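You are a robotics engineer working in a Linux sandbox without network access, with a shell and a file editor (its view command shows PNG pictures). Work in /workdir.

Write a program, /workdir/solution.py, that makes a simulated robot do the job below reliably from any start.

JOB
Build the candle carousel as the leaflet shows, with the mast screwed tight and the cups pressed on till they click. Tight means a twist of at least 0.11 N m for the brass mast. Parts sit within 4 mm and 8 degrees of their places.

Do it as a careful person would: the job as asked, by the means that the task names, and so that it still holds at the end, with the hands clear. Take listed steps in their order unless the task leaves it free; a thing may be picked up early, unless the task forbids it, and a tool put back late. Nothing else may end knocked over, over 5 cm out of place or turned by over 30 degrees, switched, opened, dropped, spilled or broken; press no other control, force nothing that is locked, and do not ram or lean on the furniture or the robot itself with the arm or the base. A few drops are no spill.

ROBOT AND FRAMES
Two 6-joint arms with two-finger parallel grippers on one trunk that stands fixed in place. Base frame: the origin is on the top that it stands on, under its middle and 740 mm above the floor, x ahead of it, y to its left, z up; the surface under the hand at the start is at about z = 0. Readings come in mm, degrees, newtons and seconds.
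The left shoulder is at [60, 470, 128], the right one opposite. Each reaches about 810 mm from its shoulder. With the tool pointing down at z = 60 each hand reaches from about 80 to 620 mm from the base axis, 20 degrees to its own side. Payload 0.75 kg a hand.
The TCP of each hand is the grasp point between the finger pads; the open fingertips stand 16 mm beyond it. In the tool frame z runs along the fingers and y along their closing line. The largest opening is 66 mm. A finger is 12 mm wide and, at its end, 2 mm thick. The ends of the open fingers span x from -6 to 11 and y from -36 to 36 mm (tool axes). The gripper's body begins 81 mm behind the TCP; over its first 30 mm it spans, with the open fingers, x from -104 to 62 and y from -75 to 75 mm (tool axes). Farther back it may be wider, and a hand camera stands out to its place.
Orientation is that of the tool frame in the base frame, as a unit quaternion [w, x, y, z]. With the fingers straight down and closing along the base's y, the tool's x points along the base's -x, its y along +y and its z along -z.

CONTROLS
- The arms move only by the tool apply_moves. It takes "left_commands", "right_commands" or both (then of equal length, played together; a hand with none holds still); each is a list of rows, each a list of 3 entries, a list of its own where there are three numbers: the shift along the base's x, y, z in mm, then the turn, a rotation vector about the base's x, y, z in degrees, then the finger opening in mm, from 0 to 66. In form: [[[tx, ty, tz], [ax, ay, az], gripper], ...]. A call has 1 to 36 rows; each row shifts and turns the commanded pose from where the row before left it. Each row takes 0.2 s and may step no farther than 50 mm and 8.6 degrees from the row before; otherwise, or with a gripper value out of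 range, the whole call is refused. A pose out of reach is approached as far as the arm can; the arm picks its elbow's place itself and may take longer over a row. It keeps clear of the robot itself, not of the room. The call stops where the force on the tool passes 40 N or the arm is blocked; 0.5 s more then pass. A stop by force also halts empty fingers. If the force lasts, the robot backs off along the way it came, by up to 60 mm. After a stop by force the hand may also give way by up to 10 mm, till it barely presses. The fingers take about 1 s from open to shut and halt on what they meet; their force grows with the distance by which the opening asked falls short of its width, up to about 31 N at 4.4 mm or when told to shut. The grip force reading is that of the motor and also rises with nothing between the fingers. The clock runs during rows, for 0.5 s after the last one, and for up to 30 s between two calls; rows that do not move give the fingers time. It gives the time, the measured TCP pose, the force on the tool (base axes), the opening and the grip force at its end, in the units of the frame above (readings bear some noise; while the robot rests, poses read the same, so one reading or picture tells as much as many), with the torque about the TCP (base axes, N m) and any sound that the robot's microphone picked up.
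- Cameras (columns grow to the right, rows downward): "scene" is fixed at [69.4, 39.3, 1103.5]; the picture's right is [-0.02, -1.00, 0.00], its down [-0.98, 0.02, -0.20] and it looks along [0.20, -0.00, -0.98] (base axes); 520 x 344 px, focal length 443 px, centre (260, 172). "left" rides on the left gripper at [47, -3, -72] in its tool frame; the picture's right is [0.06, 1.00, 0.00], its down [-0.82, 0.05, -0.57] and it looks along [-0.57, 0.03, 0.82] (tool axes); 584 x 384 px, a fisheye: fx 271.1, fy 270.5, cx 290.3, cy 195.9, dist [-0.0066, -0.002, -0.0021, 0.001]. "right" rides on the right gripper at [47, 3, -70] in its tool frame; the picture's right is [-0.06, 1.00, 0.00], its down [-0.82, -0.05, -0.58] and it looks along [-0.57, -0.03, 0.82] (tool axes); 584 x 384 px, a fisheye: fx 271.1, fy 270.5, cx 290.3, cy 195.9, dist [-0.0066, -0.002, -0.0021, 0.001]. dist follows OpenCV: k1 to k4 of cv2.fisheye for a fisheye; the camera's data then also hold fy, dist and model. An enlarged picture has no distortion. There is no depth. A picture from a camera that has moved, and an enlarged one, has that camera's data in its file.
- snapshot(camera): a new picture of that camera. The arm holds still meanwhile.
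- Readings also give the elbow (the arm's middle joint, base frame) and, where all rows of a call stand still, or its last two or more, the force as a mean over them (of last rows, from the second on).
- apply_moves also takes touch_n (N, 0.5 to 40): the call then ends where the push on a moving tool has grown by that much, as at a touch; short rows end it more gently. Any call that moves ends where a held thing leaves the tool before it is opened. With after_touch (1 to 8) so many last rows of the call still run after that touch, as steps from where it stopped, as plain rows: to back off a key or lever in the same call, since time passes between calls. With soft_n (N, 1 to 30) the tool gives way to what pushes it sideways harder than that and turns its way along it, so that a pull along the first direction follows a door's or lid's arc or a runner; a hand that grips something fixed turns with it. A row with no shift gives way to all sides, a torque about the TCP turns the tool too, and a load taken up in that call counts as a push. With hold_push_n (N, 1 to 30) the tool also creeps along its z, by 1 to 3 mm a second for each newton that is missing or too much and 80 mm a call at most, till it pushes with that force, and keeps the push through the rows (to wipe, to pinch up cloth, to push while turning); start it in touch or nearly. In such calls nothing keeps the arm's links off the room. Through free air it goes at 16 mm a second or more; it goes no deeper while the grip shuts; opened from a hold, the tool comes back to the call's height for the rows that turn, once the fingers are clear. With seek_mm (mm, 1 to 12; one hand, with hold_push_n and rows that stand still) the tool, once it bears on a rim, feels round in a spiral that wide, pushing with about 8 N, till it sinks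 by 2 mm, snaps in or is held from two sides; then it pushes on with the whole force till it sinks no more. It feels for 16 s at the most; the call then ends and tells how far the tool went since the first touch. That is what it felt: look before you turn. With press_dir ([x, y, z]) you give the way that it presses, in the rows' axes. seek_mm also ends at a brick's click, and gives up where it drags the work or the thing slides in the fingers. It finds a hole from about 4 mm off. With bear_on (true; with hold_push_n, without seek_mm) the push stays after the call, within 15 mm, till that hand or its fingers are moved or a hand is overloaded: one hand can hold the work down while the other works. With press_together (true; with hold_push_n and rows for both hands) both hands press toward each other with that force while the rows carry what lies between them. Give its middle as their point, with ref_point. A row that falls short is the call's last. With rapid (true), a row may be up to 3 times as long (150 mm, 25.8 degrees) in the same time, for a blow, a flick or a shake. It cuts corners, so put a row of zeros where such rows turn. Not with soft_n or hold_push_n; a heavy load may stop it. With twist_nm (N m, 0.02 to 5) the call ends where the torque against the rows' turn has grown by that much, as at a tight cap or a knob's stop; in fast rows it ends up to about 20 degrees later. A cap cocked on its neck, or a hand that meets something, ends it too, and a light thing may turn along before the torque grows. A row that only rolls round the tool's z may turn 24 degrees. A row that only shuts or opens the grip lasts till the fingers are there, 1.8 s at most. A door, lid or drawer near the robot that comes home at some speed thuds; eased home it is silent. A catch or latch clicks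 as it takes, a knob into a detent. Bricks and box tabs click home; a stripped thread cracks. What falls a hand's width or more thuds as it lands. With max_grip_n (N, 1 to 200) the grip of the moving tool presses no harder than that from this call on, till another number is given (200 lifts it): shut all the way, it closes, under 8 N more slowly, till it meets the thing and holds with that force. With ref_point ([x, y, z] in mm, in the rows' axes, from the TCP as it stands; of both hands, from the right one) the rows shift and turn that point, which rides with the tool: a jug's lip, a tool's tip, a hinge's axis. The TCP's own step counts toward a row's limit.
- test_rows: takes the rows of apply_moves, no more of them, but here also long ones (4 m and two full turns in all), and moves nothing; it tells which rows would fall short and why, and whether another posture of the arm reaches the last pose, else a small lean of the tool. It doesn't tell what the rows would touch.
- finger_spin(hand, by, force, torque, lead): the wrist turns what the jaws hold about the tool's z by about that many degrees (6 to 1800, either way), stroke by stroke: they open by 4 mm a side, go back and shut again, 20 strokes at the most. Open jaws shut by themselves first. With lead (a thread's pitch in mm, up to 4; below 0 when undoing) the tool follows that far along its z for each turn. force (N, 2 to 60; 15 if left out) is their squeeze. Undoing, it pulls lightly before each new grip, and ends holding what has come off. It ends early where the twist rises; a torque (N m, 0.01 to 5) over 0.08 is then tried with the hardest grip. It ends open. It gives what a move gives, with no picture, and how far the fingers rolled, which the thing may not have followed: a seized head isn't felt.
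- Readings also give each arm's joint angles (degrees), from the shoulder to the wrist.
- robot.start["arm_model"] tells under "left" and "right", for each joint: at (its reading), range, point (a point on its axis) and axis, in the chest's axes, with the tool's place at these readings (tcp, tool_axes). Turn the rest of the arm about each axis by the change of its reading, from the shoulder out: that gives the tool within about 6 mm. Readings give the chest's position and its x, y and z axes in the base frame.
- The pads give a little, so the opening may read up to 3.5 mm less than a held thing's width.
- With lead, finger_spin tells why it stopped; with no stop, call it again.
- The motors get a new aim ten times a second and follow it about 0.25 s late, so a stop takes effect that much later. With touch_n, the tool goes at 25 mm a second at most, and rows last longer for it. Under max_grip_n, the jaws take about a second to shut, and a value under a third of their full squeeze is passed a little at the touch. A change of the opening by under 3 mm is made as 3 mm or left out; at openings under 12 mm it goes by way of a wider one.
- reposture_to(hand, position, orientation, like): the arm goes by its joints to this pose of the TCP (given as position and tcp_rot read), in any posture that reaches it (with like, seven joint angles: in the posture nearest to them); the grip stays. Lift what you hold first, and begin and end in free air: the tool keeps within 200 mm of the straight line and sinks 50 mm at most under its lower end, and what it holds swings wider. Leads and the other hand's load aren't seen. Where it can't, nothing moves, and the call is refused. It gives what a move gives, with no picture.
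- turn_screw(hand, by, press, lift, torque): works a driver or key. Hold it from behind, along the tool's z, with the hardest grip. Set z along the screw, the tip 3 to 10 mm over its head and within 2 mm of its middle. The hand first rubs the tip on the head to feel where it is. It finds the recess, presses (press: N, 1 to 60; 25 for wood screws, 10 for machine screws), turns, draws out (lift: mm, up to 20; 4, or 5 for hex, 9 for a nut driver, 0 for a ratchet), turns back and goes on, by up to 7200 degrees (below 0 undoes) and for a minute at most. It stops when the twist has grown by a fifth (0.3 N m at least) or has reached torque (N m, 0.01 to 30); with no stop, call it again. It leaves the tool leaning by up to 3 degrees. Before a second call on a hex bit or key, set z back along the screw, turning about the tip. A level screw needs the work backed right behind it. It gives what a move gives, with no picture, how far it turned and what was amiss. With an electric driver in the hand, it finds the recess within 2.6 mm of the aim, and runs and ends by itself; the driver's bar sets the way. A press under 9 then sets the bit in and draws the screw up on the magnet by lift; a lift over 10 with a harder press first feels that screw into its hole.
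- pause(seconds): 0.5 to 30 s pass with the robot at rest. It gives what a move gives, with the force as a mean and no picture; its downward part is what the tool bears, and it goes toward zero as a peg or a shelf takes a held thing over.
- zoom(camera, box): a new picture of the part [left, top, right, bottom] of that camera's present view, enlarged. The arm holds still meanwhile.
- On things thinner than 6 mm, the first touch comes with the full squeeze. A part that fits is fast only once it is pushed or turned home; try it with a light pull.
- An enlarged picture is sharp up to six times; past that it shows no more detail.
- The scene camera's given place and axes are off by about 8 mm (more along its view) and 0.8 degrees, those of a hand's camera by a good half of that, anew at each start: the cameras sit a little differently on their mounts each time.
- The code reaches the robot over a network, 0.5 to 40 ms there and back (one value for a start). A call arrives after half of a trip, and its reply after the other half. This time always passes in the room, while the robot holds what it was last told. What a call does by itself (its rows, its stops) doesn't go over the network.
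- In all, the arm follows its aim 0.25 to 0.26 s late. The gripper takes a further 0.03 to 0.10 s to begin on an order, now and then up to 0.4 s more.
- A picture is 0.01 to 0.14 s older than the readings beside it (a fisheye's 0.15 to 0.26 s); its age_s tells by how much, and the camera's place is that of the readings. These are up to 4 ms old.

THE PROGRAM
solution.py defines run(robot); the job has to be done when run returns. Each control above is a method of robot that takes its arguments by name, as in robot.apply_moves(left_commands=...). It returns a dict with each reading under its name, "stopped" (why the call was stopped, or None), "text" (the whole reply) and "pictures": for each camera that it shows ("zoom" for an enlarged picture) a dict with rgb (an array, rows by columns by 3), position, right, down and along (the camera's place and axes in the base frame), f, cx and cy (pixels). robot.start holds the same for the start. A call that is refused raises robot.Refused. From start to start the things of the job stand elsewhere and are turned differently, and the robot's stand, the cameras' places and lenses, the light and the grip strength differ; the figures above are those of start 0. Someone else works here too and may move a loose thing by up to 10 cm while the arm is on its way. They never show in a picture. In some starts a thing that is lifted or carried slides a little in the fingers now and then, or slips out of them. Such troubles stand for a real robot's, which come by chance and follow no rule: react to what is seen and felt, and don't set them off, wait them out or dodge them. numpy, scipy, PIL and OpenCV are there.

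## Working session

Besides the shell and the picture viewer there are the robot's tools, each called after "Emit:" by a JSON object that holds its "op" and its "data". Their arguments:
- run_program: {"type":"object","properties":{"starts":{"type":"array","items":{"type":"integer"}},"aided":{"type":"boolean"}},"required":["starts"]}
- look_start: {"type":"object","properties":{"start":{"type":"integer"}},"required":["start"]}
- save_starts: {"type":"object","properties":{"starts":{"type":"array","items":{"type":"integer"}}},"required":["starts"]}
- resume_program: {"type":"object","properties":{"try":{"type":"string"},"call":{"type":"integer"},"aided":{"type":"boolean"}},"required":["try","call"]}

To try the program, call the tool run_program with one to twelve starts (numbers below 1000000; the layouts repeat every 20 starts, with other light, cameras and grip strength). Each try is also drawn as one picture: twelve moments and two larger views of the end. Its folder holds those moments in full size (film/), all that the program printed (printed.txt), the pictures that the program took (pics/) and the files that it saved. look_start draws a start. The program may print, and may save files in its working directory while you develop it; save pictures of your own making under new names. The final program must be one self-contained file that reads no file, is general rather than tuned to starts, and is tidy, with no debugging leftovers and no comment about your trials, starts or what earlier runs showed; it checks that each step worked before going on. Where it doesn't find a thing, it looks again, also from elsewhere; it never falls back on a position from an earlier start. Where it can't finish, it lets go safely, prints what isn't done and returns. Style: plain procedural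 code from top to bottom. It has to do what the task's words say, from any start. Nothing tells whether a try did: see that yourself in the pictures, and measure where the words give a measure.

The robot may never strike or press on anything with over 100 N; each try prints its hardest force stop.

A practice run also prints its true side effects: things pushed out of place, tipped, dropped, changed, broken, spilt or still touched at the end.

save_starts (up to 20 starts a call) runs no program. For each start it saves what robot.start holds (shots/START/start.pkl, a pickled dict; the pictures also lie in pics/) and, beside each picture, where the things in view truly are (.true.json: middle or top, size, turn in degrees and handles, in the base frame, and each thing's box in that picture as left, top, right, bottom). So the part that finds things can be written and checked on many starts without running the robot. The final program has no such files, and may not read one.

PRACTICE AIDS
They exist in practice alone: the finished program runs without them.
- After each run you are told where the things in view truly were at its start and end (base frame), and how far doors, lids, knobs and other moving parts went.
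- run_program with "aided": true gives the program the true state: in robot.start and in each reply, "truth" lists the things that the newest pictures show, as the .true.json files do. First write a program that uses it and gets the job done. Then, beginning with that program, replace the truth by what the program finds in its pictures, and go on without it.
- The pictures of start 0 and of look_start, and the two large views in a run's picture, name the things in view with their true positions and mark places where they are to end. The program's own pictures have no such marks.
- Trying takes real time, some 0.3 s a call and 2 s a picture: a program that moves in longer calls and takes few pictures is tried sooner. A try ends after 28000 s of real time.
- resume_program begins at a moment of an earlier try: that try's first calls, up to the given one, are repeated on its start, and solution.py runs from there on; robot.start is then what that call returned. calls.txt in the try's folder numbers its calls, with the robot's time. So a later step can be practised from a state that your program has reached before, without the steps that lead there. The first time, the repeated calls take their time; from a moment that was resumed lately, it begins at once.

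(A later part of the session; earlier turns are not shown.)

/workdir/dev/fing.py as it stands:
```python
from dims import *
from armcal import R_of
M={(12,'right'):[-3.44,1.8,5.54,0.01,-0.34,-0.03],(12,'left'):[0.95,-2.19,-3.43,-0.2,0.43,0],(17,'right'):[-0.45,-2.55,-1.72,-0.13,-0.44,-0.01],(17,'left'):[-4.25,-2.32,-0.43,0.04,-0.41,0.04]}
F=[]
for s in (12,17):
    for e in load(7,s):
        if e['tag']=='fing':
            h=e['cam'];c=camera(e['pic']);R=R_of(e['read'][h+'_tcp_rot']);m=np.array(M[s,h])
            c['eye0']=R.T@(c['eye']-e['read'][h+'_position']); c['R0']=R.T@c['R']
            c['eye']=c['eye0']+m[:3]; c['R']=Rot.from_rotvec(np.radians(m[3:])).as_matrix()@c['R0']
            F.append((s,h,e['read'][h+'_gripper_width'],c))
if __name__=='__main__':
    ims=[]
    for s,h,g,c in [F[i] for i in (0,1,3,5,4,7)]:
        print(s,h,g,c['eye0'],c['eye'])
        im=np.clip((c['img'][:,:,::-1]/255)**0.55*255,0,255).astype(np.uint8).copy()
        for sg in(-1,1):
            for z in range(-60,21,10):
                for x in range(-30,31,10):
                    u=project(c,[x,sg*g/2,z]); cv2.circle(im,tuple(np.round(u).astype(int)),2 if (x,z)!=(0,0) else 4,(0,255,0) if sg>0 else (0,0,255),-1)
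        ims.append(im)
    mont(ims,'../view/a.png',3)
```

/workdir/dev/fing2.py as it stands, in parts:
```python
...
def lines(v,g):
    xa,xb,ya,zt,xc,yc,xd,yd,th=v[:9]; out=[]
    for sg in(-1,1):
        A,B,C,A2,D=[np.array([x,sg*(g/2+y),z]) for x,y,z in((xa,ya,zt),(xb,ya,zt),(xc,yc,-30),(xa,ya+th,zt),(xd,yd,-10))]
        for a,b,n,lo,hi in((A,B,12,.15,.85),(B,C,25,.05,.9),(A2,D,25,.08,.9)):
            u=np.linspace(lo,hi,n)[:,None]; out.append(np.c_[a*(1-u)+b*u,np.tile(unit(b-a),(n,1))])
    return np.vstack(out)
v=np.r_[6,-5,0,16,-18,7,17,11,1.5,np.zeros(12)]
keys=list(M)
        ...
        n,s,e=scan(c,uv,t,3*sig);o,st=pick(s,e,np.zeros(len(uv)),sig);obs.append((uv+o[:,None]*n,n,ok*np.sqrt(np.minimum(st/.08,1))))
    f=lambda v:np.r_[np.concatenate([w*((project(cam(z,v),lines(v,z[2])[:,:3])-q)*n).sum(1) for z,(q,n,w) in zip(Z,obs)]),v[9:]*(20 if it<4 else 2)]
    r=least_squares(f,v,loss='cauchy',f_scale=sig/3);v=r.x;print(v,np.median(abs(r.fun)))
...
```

View /workdir/view/a.png

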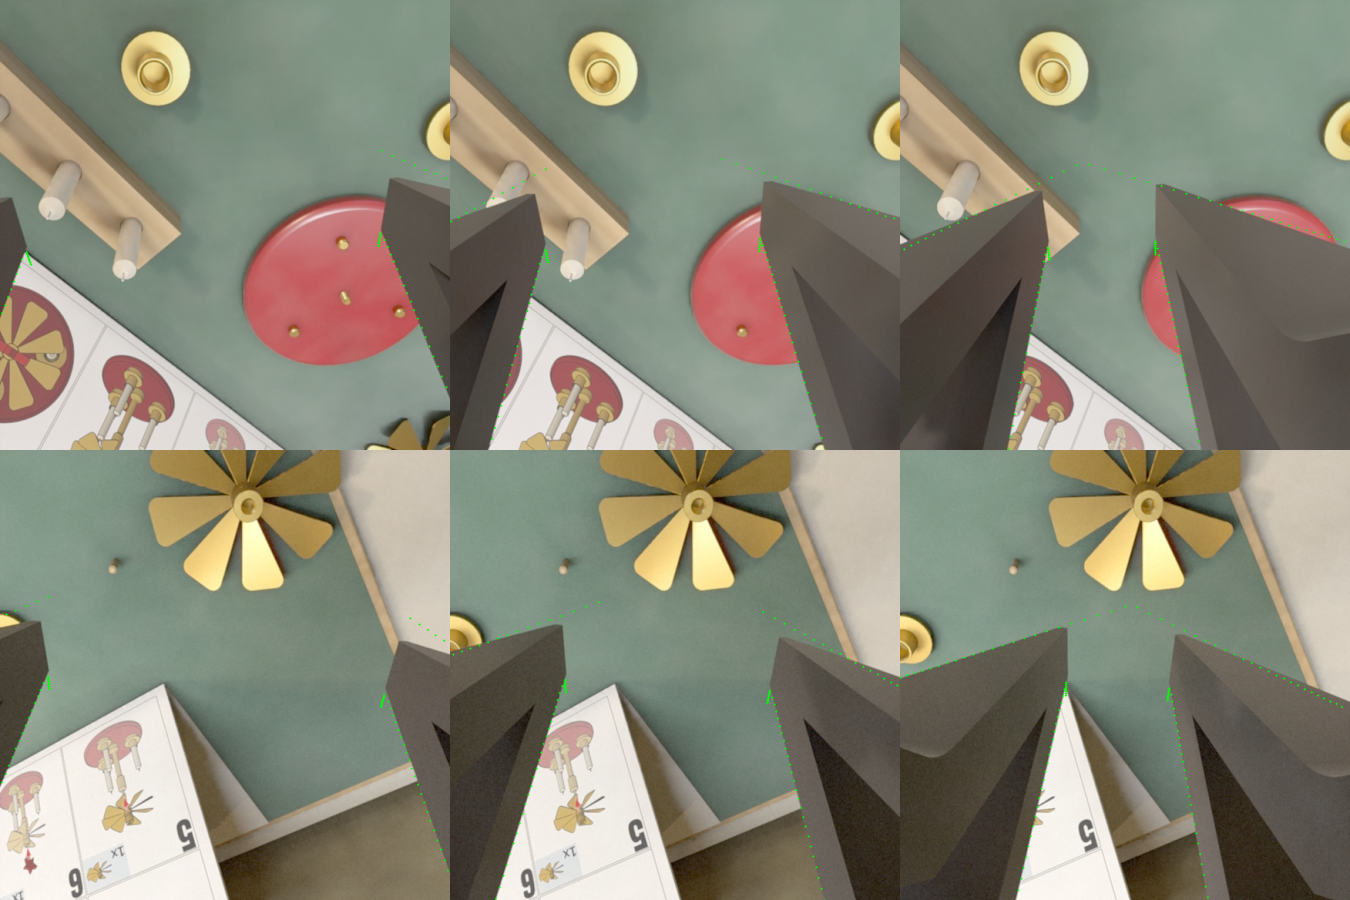

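```bash
cd /workdir/dev; python3 - <<'E'
s=open('fing2.py').read()
s=s.replace("((A,B,12,.15,.85),(B,C,25,.05,.9),(A2,D,25,.08,.9))","((A,B,16,.15,.85),(B,C,25,.05,.9),(A2,D,25,.05,.8),(A,A2,4,.35,.65))")
s=s.replace("v=np.r_[6,-5,0,16,-18,7,17,11,1.5,np.zeros(12)]","v=np.r_[9.5,-2,0,16,-18,4.4,17,11,1.5,-1.5,0,0,0,.9,0,.5,1.3,0,.5,1.6,0];v0=v.copy()")
s=s.replace("v[9:]*(20 if it<4 else 2)]","v[9:]*2,(v-v0)[:9]*np.array([1,1,1,1,.3,.3,.3,.3,10])]")
open('fing2.py','w').write(s)
E
python3 fing2.py | tail -3
```

```text
[  8.19  -1.8   -0.05  15.98 -17.8    4.37  13.63  12.39   1.55  -2.67  -0.14  -0.09  -0.78   0.93  -0.03   0.1    1.28  -0.02   0.13   1.64   0.73] 0.3581960811318903
[  8.14  -1.83  -0.06  15.96 -17.79   4.33  13.6   12.3    1.55  -2.77  -0.16  -0.01  -0.85   0.94  -0.01   0.05   1.27  -0.05   0.06   1.65   0.75] 0.3347094089040164
[  8.14  -1.84  -0.06  15.96 -17.65   4.29  13.61  12.26   1.55  -2.78  -0.17  -0.    -0.85   0.94  -0.02   0.04   1.27  -0.05   0.06   1.65   0.73] 0.33277840728866626
```

View /workdir/view/a.png

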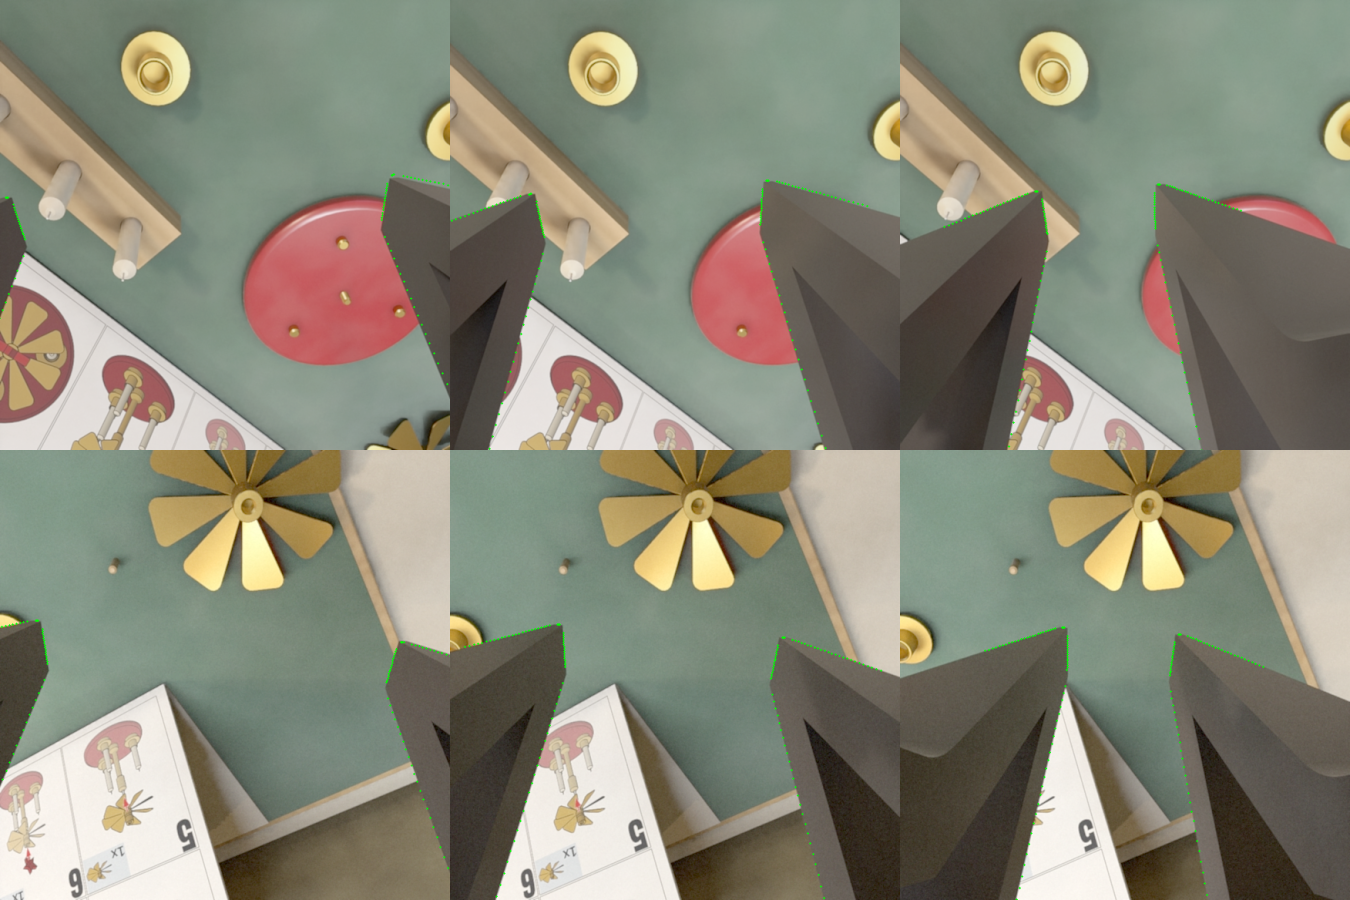

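```bash
mkdir -p /workdir/src; cd /workdir/src; cat > 00_head.py <<'E'
"""Builds the candle carousel: mast, three cups, three candles, fan wheel, star.

Lengths are in mm, angles in degrees, poses are 4 x 4 matrices in the base frame.
"""
import itertools

import cv2
import numpy as np
from scipy.ndimage import gaussian_filter1d, maximum_filter1d
from scipy.optimize import least_squares
from scipy.spatial.transform import Rotation

HANDS = ("left", "right")
UP = np.array([0.0, 0.0, 1.0])
RUN = {}        # the robot and its newest readings
ARM = {}        # for each hand: calibration, commanded pose, load
THINGS = {}     # for each thing found: its kind and pose


# ---------------------------------------------------------------- geometry

def unit(v):
    v = np.asarray(v, float)
    return v / (np.linalg.norm(v, axis=-1, keepdims=True) + 1e-12)


def turn(vector):
    return Rotation.from_rotvec(np.radians(vector)).as_matrix()


def turn_of(matrix):
    return np.degrees(Rotation.from_matrix(matrix).as_rotvec())


def frame(position=(0, 0, 0), axes=np.eye(3)):
    pose = np.eye(4)
    pose[:3, :3], pose[:3, 3] = axes, position
    return pose


def inverse(pose):
    return frame(-pose[:3, :3].T @ pose[:3, 3], pose[:3, :3].T)


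def carry(pose, points):
    return np.asarray(points, float) @ pose[:3, :3].T + pose[:3, 3]


def moved(pose, shift):
    return frame(pose[:3, 3] + shift, pose[:3, :3])


def twist(six):
    return frame(six[:3], turn(six[3:]))


def twist_of(pose):
    return np.r_[pose[:3, 3], turn_of(pose[:3, :3])]


def heading(azimuth):
    return np.array([np.cos(np.radians(azimuth)), np.sin(np.radians(azimuth)), 0.0])


def azimuth_of(vector):
    return np.degrees(np.arctan2(vector[1], vector[0]))


def angle_between(a, b):
    return np.degrees(np.arccos(np.clip(unit(a) @ unit(b), -1, 1)))


def swing(a, b):
    """The shortest turn that takes direction a to direction b."""
    return turn(unit(np.cross(a, b)) * angle_between(a, b))


def tool_axes(azimuth, lean):
    """Fingers down, then leant so that they point toward the azimuth; the camera trails."""
    return turn([0, 0, azimuth]) @ turn([0, -lean, 0]) @ np.diag([-1.0, 1.0, -1.0])


E
cat > 10_kin.py <<'E'
# ---------------------------------------------------------------- the arms' kinematics

SHOULDER = {"left": np.array([60.0, 470.0, 128.0]), "right": np.array([60.0, -470.0, 128.0])}
UPPER_ARM, FOREARM, WRIST_TO_TCP = np.array([60.0, 0.0, 300.0]), 300.0, 200.0
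FLANGE = np.array([[0.0, 0.0, 1.0], [0.0, 1.0, 0.0], [-1.0, 0.0, 0.0]])
JOINT_LOW = np.array([-165, -60, 14, -160, 14, -168])
JOINT_HIGH = np.array([165, 65, 160, 160, 119, 168])


def about(axis, angle):
    c, s = np.cos(np.radians(angle)), np.sin(np.radians(angle))
    i, j = (axis + 1) % 3, (axis + 2) % 3
    axes = np.eye(3)
    axes[i, i], axes[j, j], axes[j, i], axes[i, j] = c, c, s, -s
    return axes


def chain(hand, q):
    """The tool's pose, the elbow and the wrist at these joint angles."""
    axes = about(2, q[0]) @ about(1, q[1])
    elbow = SHOULDER[hand] + axes @ UPPER_ARM
    axes = axes @ about(1, q[2] - 90)
    wrist = elbow + FOREARM * axes[:, 0]
    axes = axes @ about(0, q[3]) @ about(1, q[4]) @ about(0, q[5])
    return frame(wrist + WRIST_TO_TCP * axes[:, 0], axes @ FLANGE), elbow, wrist


def solve(hand, pose):
    """Joint angles, elbow up, for a tool pose; the arm is stretched where the pose is too far."""
    w = pose[:3, 3] - WRIST_TO_TCP * pose[:3, 2] - SHOULDER[hand]
    out, far, upper = np.hypot(w[0], w[1]), np.linalg.norm(w), np.linalg.norm(UPPER_ARM)
    rise = np.arctan2(w[2], out) + np.arccos(np.clip((upper**2 + far**2 - FOREARM**2) / (2 * upper * far), -1, 1))
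    pitch = -np.degrees(np.arctan2(w[2] - upper * np.sin(rise), out - upper * np.cos(rise)))
    shoulder = np.degrees(np.arctan2(UPPER_ARM[2], UPPER_ARM[0]) - rise)
    m = (about(2, azimuth_of(w)) @ about(1, pitch)).T @ pose[:3, :3] @ FLANGE.T
    wrist = np.degrees([np.arctan2(m[1, 0], -m[2, 0]), np.arccos(np.clip(m[0, 0], -1, 1)), np.arctan2(m[0, 1], m[0, 2])])
    return np.r_[azimuth_of(w), shoulder, pitch - shoulder + 90, wrist]


def joint_error(q, errors):
    """True minus read joint angles: an offset for each joint, and sag by its lever."""
    fore = np.cos(np.radians(q[1] + q[2] - 90))
    upper = np.sin(np.radians(q[1] + 11))
    return errors[:6] + np.array([0, errors[6] * (upper + fore), errors[7] * fore, 0, 0, 0])


def read_pose(hand):
    w, x, y, z = RUN["read"][hand + "_tcp_rot"]
    return frame(RUN["read"][hand + "_position"], Rotation.from_quat([x, y, z, w]).as_matrix())


def true_joints(hand):
    q = solve(hand, read_pose(hand))
    return q + joint_error(q, ARM[hand]["errors"])


def tool_pose(hand):
    return chain(hand, true_joints(hand))[0]


def opening(hand):
    return RUN["read"][hand + "_gripper_width"]


E
cat > 20_move.py <<'E'
# ---------------------------------------------------------------- moving

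JOINT_STEP = np.array([7.0, 6.0, 7.0, 12.0, 10.0, 14.0])
DEAD_BAND = np.array([0.2, 0.6, 0.3, 0.2, 0.25, 0.25])      # half the play that friction gives each joint


def call(name, **arguments):
    reply = getattr(RUN["robot"], name)(**arguments)
    if "clock" in reply:
        RUN["read"] = reply
    return reply


def resync(hand):
    ARM[hand]["command"] = solve(hand, read_pose(hand))
    ARM[hand]["slack"] = np.zeros(6)


def play(hand, joints, grip=None, **options):
    """Commands these joint angles, a row each. Returns the last reply."""
    arm = ARM[hand]
    if grip is not None:
        arm["grip"] = float(grip)
    for first in range(0, len(joints), 36):
        rows, before, was = [], chain(hand, arm["command"])[0], solve(hand, read_pose(hand))
        for q in joints[first:first + 36]:
            pose = chain(hand, q)[0]
            rows.append([(pose[:3, 3] - before[:3, 3]).round(3).tolist(),
                         turn_of(pose[:3, :3] @ before[:3, :3].T).round(3).tolist(), arm["grip"]])
            before = pose
        reply = call("apply_moves", **{hand + "_commands": rows}, **options)
        now = solve(hand, read_pose(hand))
        arm["slack"] = np.clip(arm["slack"] + (q - arm["command"]) - (now - was), -DEAD_BAND, DEAD_BAND)
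        arm["command"] = q.copy()
        if reply["stopped"] or np.abs(q - now).max() > 6:
            resync(hand)
            break
    return reply


def paced(hand, start, goals, speed=1.0):
    """Rows from the start through the goals, small enough for the arm."""
    rows = []
    for goal in goals:
        count = max(1, int(np.ceil(np.max(np.abs(goal - start) / JOINT_STEP) / speed)))
        while True:
            steps = np.linspace(start, goal, count + 1)
            poses = [chain(hand, q)[0] for q in steps]
            sizes = [twist_of(inverse(a) @ b) for a, b in zip(poses, poses[1:])]
            if max(max(np.linalg.norm(s[:3]) / 40, np.linalg.norm(s[3:]) / 8) for s in sizes) <= speed:
                break
            count += 1 + count // 6
        rows += list(steps[1:])
        start = goal
    return rows


def follow(hand, path, speed=1.0, **options):
    """Goes through a path of true joint angles, leading each joint by its dead band."""
    arm = ARM[hand]
    before = true_joints(hand)
    bias = arm["command"] - before - arm["slack"]
    goals, lead = [], arm["slack"]
    for q in path:
        lead = np.where(np.abs(q - before) > 0.15 * DEAD_BAND, np.sign(q - before) * DEAD_BAND, lead)
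        goals.append(q + bias + lead)
        before = q
    return play(hand, paced(hand, arm["command"], goals, speed), **options)


def line(hand, start, goal, step=12.0):
    """Joint angles along the straight way between two tool poses."""
    change = turn_of(goal[:3, :3] @ start[:3, :3].T)
    shift = goal[:3, 3] - start[:3, 3]
    count = max(1, int(np.ceil(max(np.linalg.norm(shift) / step, np.linalg.norm(change) / 5))))
    return [solve(hand, frame(start[:3, 3] + shift * s, turn(change * s) @ start[:3, :3]))
            for s in np.arange(1, count + 1) / count]


def slide(hand, goal, step=12.0, **options):
    return follow(hand, line(hand, tool_pose(hand), goal, step), **options)


def wait(hand, rows=2, grip=None, **options):
    return play(hand, [ARM[hand]["command"]] * rows, grip, **options)


def settle(hand, goal, point=(0, 0, 0), within=0.4, height=1.0, tries=10):
    """Nudges the joints till a point of the tool frame is at its goal. Returns what is left."""
    for attempt in range(tries + 1):
        now = tool_pose(hand)
        miss = carry(goal, point) - carry(now, point)
        tilt = np.linalg.norm(turn_of(goal[:3, :3] @ now[:3, :3].T))
        if attempt == tries or (np.hypot(*miss[:2]) < within and abs(miss[2]) < height and tilt < 1.2):
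            return miss
        aim = goal if tilt > 0.8 else moved(now, miss)
        follow(hand, [solve(hand, aim)])


E
cat > 30_see.py <<'E'
# ---------------------------------------------------------------- cameras and outlines

def view_of(hand, picture):
    """A picture with what is needed to project into it."""
    fisheye = picture.get("model") == "fisheye"
    q = solve(hand, read_pose(hand))
    return {"hand": hand, "joints": q, "opening": opening(hand), "image": picture["rgb"].astype(np.float32),
            "pose": chain(hand, q + joint_error(q, ARM[hand]["errors"]))[0] @ ARM[hand]["mount"],
            "focal": np.array([picture["f"], picture.get("fy", picture["f"])]),
            "centre": np.array([picture["cx"], picture["cy"]]) - 0.5,
            "bend": np.r_[picture["dist"][::-1], 1.0] if fisheye else None}


def project(view, points):
    p = carry(inverse(view["pose"]), points)
    if view["bend"] is None:
        scale = 1 / np.maximum(p[..., 2], 1e-3)
    else:
        off = np.hypot(p[..., 0], p[..., 1]) + 1e-9
        angle = np.arctan2(off, p[..., 2])
        scale = angle * np.polyval(view["bend"], angle**2) / off
    return view["centre"] + view["focal"] * p[..., :2] * scale[..., None]


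def rays(view, pixels):
    xy = (np.asarray(pixels, float) - view["centre"]) / view["focal"]
    off = np.linalg.norm(xy, axis=-1, keepdims=True) + 1e-9
    angle = np.arctan(off)
    if view["bend"] is not None:
        for _ in range(5):
            angle = off / np.polyval(view["bend"], np.minimum(angle, 1.4) ** 2)
    return np.concatenate([np.sin(angle) * xy / off, np.cos(angle)], -1) @ view["pose"][:3, :3].T


def on_level(view, pixels, height):
    ray, eye = rays(view, pixels), view["pose"][:3, 3]
    return eye + ray * (height - eye[2]) / np.minimum(ray[..., 2:], -1e-3)


def in_picture(view, pixels, border=4):
    rows, columns = view["image"].shape[:2]
    inside = (pixels > border).all(-1) & (pixels < [columns - 1 - border, rows - 1 - border]).all(-1)
    if view["bend"] is not None:
        inside &= np.linalg.norm(pixels - view["centre"], axis=-1) < 280
    return inside


def snapshot(hand):
    return view_of(hand, call("snapshot", camera=hand)["pictures"][hand])


def close_up(hand, points, border=12):
    """An enlarged picture round these points."""
    wide = dict(ARM[hand]["lens"], pose=tool_pose(hand) @ ARM[hand]["mount"])
    pixels = np.clip(project(wide, points), [20, 0], [564, 384])
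    half = np.clip((pixels.max(0) - pixels.min(0)).max() / 2 + border, 40, 190)
    middle = np.clip((pixels.max(0) + pixels.min(0)) / 2, half, np.array([584, 384]) - half)
    box = np.r_[middle - half, middle + half].round().astype(int).tolist()
    return view_of(hand, call("zoom", camera=hand, box=box)["pictures"]["zoom"])


def turned(profile, step, at=(0, 0, 0)):
    """A solid of revolution; a profile row is radius, height and how well that crease shows."""
    return {"profile": np.array(profile, float), "step": step, "at": np.array(at, float)}


def faceted(faces, step, edges=None):
    """A solid of flat faces, each of which is seen whole from its middle."""
    faces = [np.array(face, float) for face in faces]
    sides = [(face[i - 1], face[i], face.mean(0)) for face in faces for i in range(len(face))]
    if edges is None:
        edges = {tuple(((a + b) / 2).round(2)): (a, b) for a, b, _ in sides}.values()
    points, tangents = [], []
    for a, b in edges:
        count = int(np.linalg.norm(b - a) / step + 0.5)
        points += [a + (b - a) * (i + 0.5) / count for i in range(count)]
        tangents += [unit(b - a)] * count
    return {"triangles": np.array(sides), "points": np.array(points), "tangents": np.array(tangents)}


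def hides(model, points, eye):
    """Which of the points the model hides from the eye, all in the model's frame."""
    hidden = np.zeros(len(points), bool)
    way = eye - points
    for solid in model:
        if "profile" in solid:
            (r0, z0), (r1, z1) = solid["profile"][:-1, :2].T, solid["profile"][1:, :2].T
            z1 = np.where(np.abs(z1 - z0) < 1e-3, z0 + 1e-3, z1)
            (px, py, pz), (dx, dy, dz) = (points - solid["at"]).T[:, :, None], way.T[:, :, None]
            slope = (r1 - r0) / (z1 - z0)
            m, n = r0 + slope * (pz - z0), slope * dz
            a, b, c = dx * dx + dy * dy - n * n, px * dx + py * dy - m * n, px * px + py * py - m * m
            root = np.sqrt(np.maximum(b * b - a * c, 0))
            for sign in (-1, 1):
                t = (sign * root - b) / (a + 1e-12)
                share = (pz + t * dz - z0) / (z1 - z0)
                hidden |= ((root > 0) & (t > 0) & (t < 1) & (share >= 0) & (share <= 1)).any(1)
        else:
            a, b, c = np.moveaxis(solid["triangles"] - eye, 1, 0)
            volume = np.sum(np.cross(a, b) * c, 1)
            shares = np.stack([-way @ np.cross(u, v).T for u, v in ((b, c), (c, a), (a, b))]) / (volume + 1e-12)
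            hidden |= ((shares >= 0).all(0) & (shares.sum(0) > 1.002)).any(1)
    return hidden


def turned_outline(solid, eye, coarse):
    """Silhouette and creases of a solid of revolution, as points, tangents and weights."""
    profile, step, eye = solid["profile"], solid["step"] * coarse, eye - solid["at"]
    along = unit(np.diff(profile[:, :2], axis=0))
    normal = along[:, ::-1] * [1, -1]
    out, bearing = np.hypot(eye[0], eye[1]), np.arctan2(eye[1], eye[0])
    rows = []
    for i, (nr, nz) in enumerate(normal):
        count = int(np.linalg.norm(profile[i + 1, :2] - profile[i, :2]) / step + 0.5)
        if nr > 0.05 and count:
            r, z = np.linspace(profile[i, :2], profile[i + 1, :2], 2 * count + 1)[1::2].T
            cosine = (nr * r + nz * (z - eye[2])) / (nr * out + 1e-9)
            for sign in (-1, 1):
                rows.append(np.broadcast_arrays(r, z, bearing + sign * np.arccos(np.clip(cosine, -1, 1)),
                                                nr, nz, 0.0, *along[i], np.abs(cosine) < 0.97))
        r, z, crease = profile[i]
        if i and r > 0.3:
            angle = np.linspace(0, 2 * np.pi, max(8, int(2 * np.pi * r / step)), endpoint=False)
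            one, two = [n[0] * (out * np.cos(angle - bearing) - r) + n[1] * (eye[2] - z) > 0 for n in normal[i - 1:i + 1]]
            rows.append(np.broadcast_arrays(r, z, angle, *unit(normal[i - 1] + normal[i]), 1.0, 0.0, 0.0,
                                            np.where(one != two, crease >= 0, max(crease, 0) * one)))
    rows = np.hstack([np.array(row, float) for row in rows])
    r, z, angle, nr, nz, round_, tr, tz, weight = rows[:, rows[-1] > 0, None]
    radial = np.hstack([np.cos(angle), np.sin(angle), 0 * angle])
    points = solid["at"] + (r + 0.02 * nr) * radial + (z + 0.02 * nz) * UP
    return points, round_ * np.cross(UP, radial) + tr * radial + tz * UP, weight[:, 0]


def outline(view, model, pose, screens=(), coarse=1.0):
    """The model's edges that the view shows: points and tangents in its own frame, and weights."""
    eye = carry(inverse(pose), view["pose"][:3, 3])
    parts = [turned_outline(solid, eye, coarse) if "profile" in solid else
             (solid["points"], solid["tangents"], np.ones(len(solid["points"]))) for solid in model]
    points, tangents, weights = (np.concatenate(column) for column in zip(*parts))
    keep = in_picture(view, project(view, carry(pose, points))) & ~hides(model, points, eye)
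    for screen, place in screens:
        keep[keep] = ~hides(screen, carry(inverse(place) @ pose, points[keep]), carry(inverse(place), view["pose"][:3, 3]))
    return points[keep], tangents[keep], weights[keep]


def pixel_normals(view, pose, points, tangents):
    pixels = project(view, carry(pose, points))
    along = unit(project(view, carry(pose, points + 0.1 * tangents)) - pixels)
    return pixels, along[:, ::-1] * [-1, 1]


def nearest_edges(view, pixels, normals, spread):
    """For each outline pixel, the offset along its normal to the likeliest edge, and that edge's strength."""
    offsets = np.arange(-3 * spread - 3, 3 * spread + 3.01, 0.5)
    colours = 0
    for aside in (-1.5, 0, 1.5):
        at = pixels[:, None] + offsets[:, None] * normals[:, None] + aside * normals[:, None, ::-1] * [1, -1]
        colours = colours + cv2.remap(view["image"], at.astype(np.float32), None, cv2.INTER_LINEAR,
                                      borderMode=cv2.BORDER_REPLICATE) / 3
    slope = 2 * np.linalg.norm(gaussian_filter1d(colours, 2, axis=1, order=1), axis=2)
    strength = slope / (gaussian_filter1d(colours.mean(2), 4, axis=1) + 40)
    peak = strength == maximum_filter1d(strength, 3, axis=1)
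    peak[:, :3] = peak[:, -3:] = False
    merit = peak * np.minimum(strength, 0.12) * np.exp(-0.5 * (offsets / spread) ** 2)
    row, best = np.arange(len(pixels)), np.clip(merit.argmax(1), 1, len(offsets) - 2)
    a, b, c = strength[row, best - 1], strength[row, best], strength[row, best + 1]
    return offsets[best] + np.clip(0.25 * (a - c) / np.minimum(a - 2 * b + c, -1e-9), -0.5, 0.5), b * peak[row, best]


def refine(views, model, pose, prior, screens=(), spreads=(6, 4, 3, 2, 1.5, 1.5)):
    """Draws the model's outline onto the edges in the views.

    prior is a frame, the pose expected there, and how far the thing may be from that along and about
    the frame's axes. Returns the pose and the share of the outline that lies on an edge.
    """
    pivot, expected, leeway = prior
    support = 0.0
    for spread in spreads:
        lines, offsets, weights = [], [], []
        for view in views:
            points, tangents, weight = outline(view, model, pose, screens)
            if len(points) < 8:
                continue
            pixels, normals = pixel_normals(view, pose, points, tangents)
            offset, strength = nearest_edges(view, pixels, normals, spread)
            nudged = [project(view, carry(pivot @ twist(0.01 * six) @ inverse(pivot) @ pose, points)) for six in np.eye(6)]
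            lines.append(np.stack([np.sum((p - pixels) * normals, 1) for p in nudged], 1) / 0.01)
            offsets.append(offset)
            weights.append(np.c_[weight, np.minimum(strength / 0.04, 1)])
        if not lines:
            return pose, 0.0
        slopes, offset, (weight, clear) = np.vstack(lines), np.concatenate(offsets), np.vstack(weights).T
        astray = twist_of(inverse(pivot) @ pose @ inverse(expected) @ pivot)
        stiffness = np.diag((1.0 + spread) ** 2 / np.square(leeway))
        step = np.zeros(6)
        for scale in (1.0, 0.6, 0.4, 0.4):
            trust = weight * clear / (1 + ((offset - slopes @ step) / (scale * spread)) ** 2) ** 2
            step = np.linalg.solve(slopes.T @ (trust[:, None] * slopes) + stiffness,
                                   slopes.T @ (trust * offset) - stiffness @ astray)
        pose = pivot @ twist(step) @ inverse(pivot) @ pose
        support = np.sum(weight * clear * np.exp(-0.5 * ((offset - slopes @ step) / 0.9) ** 2)) / max(weight.sum(), 30)
    return pose, support


def shifted_guesses(view, model, guesses, reach, screens=(), keep=4):
    """Slides each guess across the picture by up to reach mm and returns the best matches."""
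    eye = view["pose"][:3, 3]
    middle = np.mean([carry(guesses[0], s["at"] + UP * s["profile"][:, 1].mean() if "profile" in s else s["points"].mean(0))
                      for s in model], axis=0)
    far, spot = np.linalg.norm(middle - eye), project(view, middle)
    pixel = far * np.linalg.norm(rays(view, spot + [1, 0]) - rays(view, spot))
    shrink = int(np.clip(round(reach / pixel / 16), 1, 4))
    cells = int(reach / pixel / shrink) + 1
    small = cv2.resize(view["image"], None, fx=1 / shrink, fy=1 / shrink, interpolation=cv2.INTER_AREA)
    small = cv2.GaussianBlur(small, (0, 0), 0.8)
    gx, gy = (cv2.Sobel(small, cv2.CV_32F, *order) / 8 / (small.mean(2, keepdims=True) + 40) for order in ((1, 0), (0, 1)))
    size = np.sqrt(np.sum(gx * gx + gy * gy, 2)) + 1e-6
    answers = []
    for angle in np.arange(12) * np.pi / 12:
        match = np.linalg.norm(gx * np.cos(angle) + gy * np.sin(angle), axis=2) / size
        answer = cv2.GaussianBlur((size / (size + 0.05) * match**8).astype(np.float32), (0, 0), 0.8)
        answers.append(np.pad(answer - 0.7 * cv2.blur(answer, (15, 15)), cells + 1))
    found = []
    for guess in guesses:
        points, tangents, weights = outline(view, model, guess, screens, 1.5)
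        if len(points) < 8:
            continue
        pixels, normals = pixel_normals(view, guess, points, tangents)
        kinds = np.round(np.arctan2(normals[:, 1], normals[:, 0]) / np.pi * 12).astype(int) % 12
        score = np.zeros((2 * cells + 1, 2 * cells + 1), np.float32)
        for (x, y), kind, weight in zip(np.round((pixels + 0.5) / shrink + 0.5).astype(int), kinds, weights / (weights.sum() + 10)):
            score += np.float32(weight) * answers[kind][y:y + 2 * cells + 1, x:x + 2 * cells + 1]
        for _ in range(2):
            y, x = np.unravel_index(score.argmax(), score.shape)
            shift = far * (rays(view, spot + shrink * (np.array([x, y]) - cells)) - rays(view, spot))
            found.append((-score[y, x], len(found), moved(guess, shift)))
            score[max(y - 3, 0):y + 4, max(x - 3, 0):x + 4] = -1
    return [pose for _, _, pose in sorted(found)[:keep]]


def locate(views, model, guesses, reach, prior, screens=(), keep=4):
    """The best pose near the guesses, and its support."""
    starts = shifted_guesses(views[0], model, guesses, reach, screens, keep)
    fits = [refine(views, model, pose, prior, screens, (5, 3, 2)) for pose in starts]
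    if not fits:
        return guesses[0], 0.0
    return refine(views, model, max(fits, key=lambda fit: fit[1])[0], prior, screens, (3, 2, 1.5, 1.5))


E
cat > 35_shapes.py <<'E'
# ---------------------------------------------------------------- shapes, each with its origin under its foot

BASE_TOP, STUD_TOP, PEG_TOP, PEG_CIRCLE = 13.0, 24.0, 20.8, 47.1
PEGS = [PEG_CIRCLE * heading(120 * k) for k in range(3)]
DISC = turned([(0, 3, 0), (75, 3, -1), (75, 10.5, 0), (72, 13, 0), (0, 13, 0)], 3.0)
STUD = turned([(0, 13, 0), (3, 13, -1), (3, 22.8, 0), (1.9, 24, 0.5), (0, 24, 0)], 0.8)
PEG_SOLIDS = [turned([(0, 13, 0), (3.92, 13, -1), (3.92, 19.3, 0.5), (2.8, 20.8, 0.5), (0, 20.8, 0)], 0.8, at) for at in PEGS]
BASE = [DISC, STUD] + PEG_SOLIDS

FINGER_TIP = np.array([(7.7, 0, 16), (-2.3, 0, 16), (-2.3, 1.55, 16), (7.7, 1.55, 16)])
FINGER_ROOT = np.array([(24, 5.6, -45), (-23.3, 5.6, -45), (-23.3, 26.5, -45), (20.5, 26.7, -45)])


def fingers(width, swell=0.0):
    """Both fingers in the tool frame, with the edges that the hand's camera sees against the room."""
    model = []
    for side in (-1, 1):
        growth = swell * np.array([(1, -1, 1), (-1, -1, 1), (-1, 1, 1), (1, 1, 1)])
        tip, root = [(ring + growth + [0, width / 2, 0]) * [1, side, 1] for ring in (FINGER_TIP, FINGER_ROOT)]
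        faces = [tip, root] + [[tip[i - 1], tip[i], root[i], root[i - 1]] for i in range(4)]
        edges = [(tip[0], tip[1]), (tip[1], (tip[1] + root[1]) / 2), (tip[3], (2 * tip[3] + root[3]) / 3)]
        model.append(faceted(faces, 0.8, edges))
    return model


def own_fingers(view):
    return fingers(view["opening"], 0.6), view["pose"] @ inverse(ARM[view["hand"]]["mount"])


E
cat > 40_calib.py <<'E'
# ---------------------------------------------------------------- calibrating both arms on the base

def start_arm(hand):
    picture = RUN["robot"].start["pictures"][hand]
    axes = Rotation.from_matrix(np.stack([picture["right"], picture["down"], picture["along"]], 1)).as_matrix()
    mount = inverse(read_pose(hand)) @ frame(picture["position"], axes)
    ARM[hand] = {"errors": np.zeros(8), "mount": mount, "given mount": mount, "finger mount": None,
                 "grip": 66.0, "load": None, "sights": []}
    ARM[hand]["lens"] = view_of(hand, picture)
    resync(hand)


def find_mount(hand):
    """Places the camera on the hand by where it sees the fingers, at two openings."""
    views = []
    for width in (46, 18):
        wait(hand, 4, width)
        views.append(close_up(hand, carry(tool_pose(hand), [(10, -30, 16), (-12, 30, -10)]), 25))
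    mount, poses = ARM[hand]["given mount"], []
    prior = (np.eye(4), np.eye(4), [5, 5, 5, 0.3, 0.3, 0.3])
    for view in views:
        view["pose"] = mount
        guesses = [frame(unit(mount[:3, 3]) * depth) for depth in (0, -5, 5, -10, 10)]
        pose, support = locate([view], fingers(view["opening"]), guesses, 13, prior)
        poses += [twist_of(pose)] * int(support > 0.5)
    wait(hand, 3, 66)
    if poses:
        ARM[hand]["mount"] = ARM[hand]["finger mount"] = inverse(twist(np.mean(poses, axis=0))) @ mount
    return bool(poses)


def adjust():
    """Fits joint errors, camera mounts and the base's pose to all sights of the base."""
    base = THINGS["base"]["pose"]
    level = frame(base[:3, 3], about(2, azimuth_of(base[:3, 0])))

    def unpack(x):
        arms = {hand: (part[:8], twist(part[8:]) @ ARM[hand]["given mount"]) for hand, part in zip(HANDS, (x[4:18], x[18:]))}
        return level @ twist([*x[:3], 0, 0, x[3]]), arms

    def misfit(x):
        pose, arms = unpack(x)
        terms = [x[:4] / 50, x[4:] / np.tile([2, 1, 1, 3, 3, 3, 0.5, 0.5, 4, 4, 4, 0.4, 0.4, 0.4], 2)]
        for hand, (errors, mount) in arms.items():
            if ARM[hand]["finger mount"] is not None:
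                terms.append(twist_of(ARM[hand]["finger mount"] @ inverse(mount)) / [0.15, 0.1, 0.3, 1, 1, 1])
            for q, seen in ARM[hand]["sights"]:
                camera = chain(hand, q + joint_error(q, errors))[0] @ mount
                terms.append(twist_of(inverse(pose) @ camera @ seen) / [0.4, 0.4, 0.5, 0.2, 0.2, 0.15])
        return np.concatenate(terms)

    x = np.concatenate([np.zeros(4)] + [np.r_[ARM[hand]["errors"], twist_of(ARM[hand]["mount"] @ inverse(ARM[hand]["given mount"]))]
                                        for hand in HANDS])
    x = least_squares(misfit, x, max_nfev=6).x
    fit = least_squares(misfit, x, loss="soft_l1", f_scale=1.5, max_nfev=15)
    THINGS["base"]["pose"], arms = unpack(fit.x)
    for hand, (errors, mount) in arms.items():
        ARM[hand].update(errors=errors, mount=mount)
    return np.sqrt(np.mean(fit.fun**2))


E
cd /workdir; cat > dev/harness.py <<'E'
# ---- dev harness
import pickle,time
np.set_printoptions(suppress=True,precision=2,linewidth=200)
LOG=[]; T0=time.time()
_view_of=view_of
def view_of(hand,picture):
    v=_view_of(hand,picture)
    LOG.append(dict(v,image=picture['rgb'],tag=RUN.get('tag',''),mount=ARM[hand]['mount'],truth=RUN.get('truth'),n=RUN.get('n',0),things={k:dict(t) for k,t in THINGS.items()},load=ARM[hand]['load'],camera={k:x for k,x in picture.items() if k!='rgb'}))
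    return v
_call=call
def call(name,**a):
    r=_call(name,**a); RUN['n']=RUN.get('n',0)+1
    if 'truth' in r: RUN['truth']=r['truth']
    extra=[l for l in r['text'].split('\n') if not l.startswith(('left_','right_','clock','chest','right joints','left joints','taken')) and 'has an f' not in l]
    if extra or r.get('stopped'): print('   [%d %s]'%(RUN['n'],name),r.get('stopped'),extra)
    return r
def truth(name,near=None):
    c=[t for t in RUN['truth'] if name in t['name']]
    if near is not None: c.sort(key=lambda t:np.linalg.norm(np.array(t['centre'])-near))
    return c[0] if c else None
def dump():
    pickle.dump(LOG,open('log.pkl','wb')); print('real time',round(time.time()-T0),'calls',RUN['n'])
def state(): pickle.dump((ARM,THINGS),open('state_%d.pkl'%RUN['n'],'wb'))
def aim(target,az,lean,dist,up=18):
    R=tool_axes(az,lean); a=R@np.array([-np.sin(np.radians(35-up)),0,np.cos(np.radians(35-up))])
    return frame(np.array(target)-a*dist-R@np.array([47,0,-71]),R)
def reach(h,T):
    q=solve(h,T); return (q>JOINT_LOW).all() and (q<JOINT_HIGH).all()
def jump(h,T,**k): return follow(h,[solve(h,T)],**k)
def boot(robot):
    RUN.update(robot=robot,read=robot.start,truth=robot.start.get('truth'))
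    for h in HANDS: start_arm(h)
    B=np.array(truth('base')['centre'])-[0,0,12]; THINGS['base']={'kind':'base','pose':frame(B)}
    park={'left':frame([300,330,270],tool_axes(-30,0)),'right':frame([300,-330,270],tool_axes(30,0))}
    for h in HANDS: jump(h,park[h])
    for h,s in (('left',-1),('right',1)):
        RUN['tag']='fing'; print(h,find_mount(h),ARM[h]['mount'][:3,3]); RUN['tag']='base'
        for az,lean,d in ((55,15,290),(-10,10,290),(5,30,330),(115,15,290),(80,30,340),(55,0,280),(140,-10,290)):
            T=aim(B+[0,0,13],az*s,lean,d)
            if not reach(h,T): print('skip',az,lean); continue
            jump(h,T); wait(h,1)
            P=THINGS['base']['pose']
            v=close_up(h,carry(P,[80*heading(a)+[0,0,10] for a in range(0,360,30)]),30 if len(ARM[h]['sights'])<2 else 10)
            pose,sup=locate([v],BASE,[P@frame((0,0,z),about(2,a)) for a in(0,-4,4) for z in (0,-10,10)],40,(P,P,[20,20,20,4,4,5]),[own_fingers(v)])
            if sup>0.5: ARM[h]['sights'].append((v['joints'],inverse(v['pose'])@pose))
            print(h,az,lean,'sup %.2f'%sup,twist_of(inverse(P)@pose),'rms %.2f'%adjust())
        jump(h,park[h])
    print(twist_of(THINGS['base']['pose']))
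    for h in HANDS: print(ARM[h]['errors'],twist_of(ARM[h]['mount']@inverse(ARM[h]['given mount'])),twist_of(ARM[h]['mount']@inverse(ARM[h]['finger mount'])))
    return park
E
cat > build.sh <<'E'
#!/bin/bash
cd /workdir; cat src/*.py > solution.py; for f in "$@"; do cat dev/$f.py >> solution.py; done; python3 -c "import ast;ast.parse(open('solution.py').read())"
E
chmod +x build.sh
cat > dev/e1.py <<'E'
def run(robot):
    park=boot(robot)
    h='right'; rng=np.random.default_rng(0)
    for i in range(8):
        T=frame([300+rng.uniform(-40,40),-60+rng.uniform(-40,40),130],tool_axes(rng.uniform(20,70),rng.uniform(0,45)))
        jump(h,T); n=RUN['n']; m0=T[:3,3]-tool_pose(h)[:3,3]
        out=[]
        for k in range(6): out.append(settle(h,T,tries=1,within=0.01).round(1))
        print(m0,*out)
        out=[]
        for k in range(1,5):
            slide(h,moved(T,[0,0,-2*k])); out.append((moved(T,[0,0,-2*k])-tool_pose(h))[:3,3].round(1))
        print('    down',*out)
    dump()
E
./build.sh harness e1
```

```text
(no output)
```

Emit:
{"op": "run_program", "data": {"starts": [12], "aided": true}}

```text
start 12: the program ran to its end; ended at 135 s after 138 calls; force stops 0; side effects: none; picture: runs/009_start12/film.png
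truly, at the start (base frame, mm): chime candle middle [375.0, -140.0, 53.0], turned -90.0 degrees; chime candle middle [375.0, -190.0, 53.0], turned -90.0 degrees; chime candle middle [375.0, -240.0, 53.0], turned -90.0 degrees; brass fan wheel middle [355.0, 245.0, 29.0], turned -90.0 degrees; red star middle [215.0, 250.0, 43.0], turned -90.0 degrees; brass mast middle [245.0, 145.0, 84.0], turned -90.0 degrees; brass candle cup middle [300.0, -194.0, 24.0], turned 49.0 degrees; brass candle cup middle [160.0, -222.0, 24.0], turned -33.0 degrees; brass candle cup middle [185.0, -45.0, 24.0], turned 60.0 degrees; red iron base middle [305.0, 10.0, 21.0], turned -90.0 degrees; green work board middle [395.0, 10.0, 18.0], turned -90.0 degrees; leaflet middle [549.0, 10.0, 142.0], turned -90.0 degrees
truly, at the end (base frame, mm): chime candle middle [375.0, -140.0, 53.0], turned -90.0 degrees; chime candle middle [375.0, -190.0, 53.0], turned -90.0 degrees; chime candle middle [375.0, -240.0, 53.0], turned -90.0 degrees; brass fan wheel middle [355.0, 245.0, 29.0], turned -90.0 degrees; red star middle [215.0, 250.0, 43.0], turned -90.0 degrees; brass mast middle [245.0, 145.0, 84.0], turned -90.0 degrees; brass candle cup middle [300.0, -194.0, 24.0], turned 49.0 degrees; brass candle cup middle [160.0, -222.0, 24.0], turned -33.0 degrees; brass candle cup middle [185.0, -45.0, 24.0], turned 60.0 degrees; red iron base middle [305.0, 10.0, 21.0], turned -90.0 degrees; green work board middle [395.0, 10.0, 18.0], turned -90.0 degrees; leaflet middle [549.0, 10.0, 142.0], turned -90.0 degrees
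9  0.18  0.07  0.27] rms 0.31
left 80 30 sup 0.87 [ 0.34  0.18 -0.42  0.15 -0.03  0.17] rms 0.34
left 55 0 sup 0.87 [-0.06  0.05  0.47  0.18 -0.08  0.08] rms 0.36
skip 140 -10
right True [ 42.01   4.84 -66.46]
right 55 15 sup 0.81 [11.54 -4.92 -1.02 -1.71 -1.43 -1.58] rms 0.46
right -10 10 sup 0.82 [1.7  1.56 2.07 0.04 0.08 0.1 ] rms 0.50
right 5 30 sup 0.90 [-0.2   0.63 -0.48 -0.27  0.34 -0.13] rms 0.53
right 115 15 sup 0.86 [-0.71 -0.04 -0.2  -0.03 -0.3  -0.07] rms 0.54
right 80 30 sup 0.92 [-0.87  0.18 -0.39 -0.11 -0.29  0.07] rms 0.57
right 55 0 sup 0.84 [-0.33 -0.03  0.21 -0.22 -0.06  0.01] rms 0.57
skip 140 -10
[311.51  10.63   9.32   0.     0.    -0.1 ]
[ 0.84 -0.03 -0.21 -1.34 -0.57 -0.47  0.04 -0.07] [ 0.88 -1.38 -3.54 -0.17  0.5  -0.  ] [ 0.06  0.05 -0.14 -0.12  0.39 -0.03]
[-1.24 -0.3   0.04  2.73 -0.84 -3.47  0.14  0.02] [-6.83  2.61  4.77  0.03 -0.21 -0.07] [ 0.07 -0.05 -0.13 -0.08 -0.15  0.11]
[2.  3.5 1.1] [-0.8 -0.8  0.5] [-1.4 -0.1 -0. ] [-0.1 -1.1 -0.1] [-1.5 -0.9 -0.2] [-0.4  1.1  1.2] [1.6 0.2 1.5]
    down [ 1.9  0.5 -1.5] [ 0.2  0.3 -1. ] [ 0.4  0.9 -0.2] [ 1.1 -0.   0.1]
[ 0.75 -0.08  3.73] [0.3 0.3 1. ] [0.6 0.1 0. ] [ 0.7 -0.  -0.2] [-0.7  0.5 -0.8] [-0.6 -0.7 -1.4] [ 0.6 -0.3  0.6]
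    down [ 0.  -0.1 -1.4] [-0.6  0.4 -1.3] [-0.7 -0.5  0.6] [ 1.2 -0.4  0.7]
[-0.33  2.76  3.52] [-1.3 -0.  -0.5] [ 0.8 -1.3 -0.7] [ 0.4 -1.   4.2] [-1.   1.2  0.5] [ 0.5  0.4 -0.2] [-0.3  0.4 -1.4]
    down [-0.7 -1.4 -0.7] [ 0.2 -1.5 -1.1] [-0.7 -0.2 -2. ] [ 0.   0.2 -0.5]
[-1.44  0.97  2.37] [-0.3  2.4  2.8] [ 1.  -0.6 -1.9] [-0.9 -0.9 -2.3] [-0.6 -0.4  0.2] [-0.6 -0.4  0.6] [0.9 0.9 0.7]
    down [-0.  -1.2 -1.5] [1.6 0.8 0.4] [0.2 0.  2.8] [0.1 0.1 1.2]
[ 0.85 -0.94  2.41] [-0.3 -1.9 -1. ] [-0.9 -2.3  0.3] [-0.5  0.5 -1.2] [ 0.4 -0.2 -1.7] [-0.2  0.5  0.4] [-0.2  1.8 -0.1]
    down [ 2.7 -0.3 -2.9] [ 1.6 -1.6 -2.9] [-1.   0.2  1.2] [-1.3  0.   0.3]
[-1.19 -2.08 -1.16] [ 0.3  0.1 -0. ] [ 0.3  0.9 -0.2] [ 1.9  0.1 -0.8] [ 0.5 -0.4  0.3] [ 0.5 -0.4  0.2] [-0.7 -0.1  0.2]
    down [-0.7 -0.1  1.4] [ 0.6 -0.7 -0.3] [ 1.  -0.7  0.1] [0.5 0.6 2.8]
[1.25 1.97 4.17] [ 1.  -0.2  1.8] [-1.4  0.5 -0.7] [-1.5  1.7  0.7] [ 0.1  0.1 -0.1] [ 0.1  0.  -0.4] [-0.3 -0.4 -0.9]
    down [ 0.1 -2.1 -3.4] [ 0.8 -0.3  0.7] [-0.3  0.4  1.6] [-1.1  0.7 -0.1]
[-0.66 -1.37  5.18] [0.2 0.4 4.3] [-1.4  0.4  0.2] [-1.4 -0.5 -1. ] [-1.1 -0.6 -1.1] [ 0.4 -0.1 -0.5] [-0.4  1.2 -0.1]
    down [ 1.8  0.6 -1.5] [ 1.1  0.5 -0.3] [-1.1 -0.1 -0.5] [-0.8 -0.7 -0.6]
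real time 99 calls 138
```

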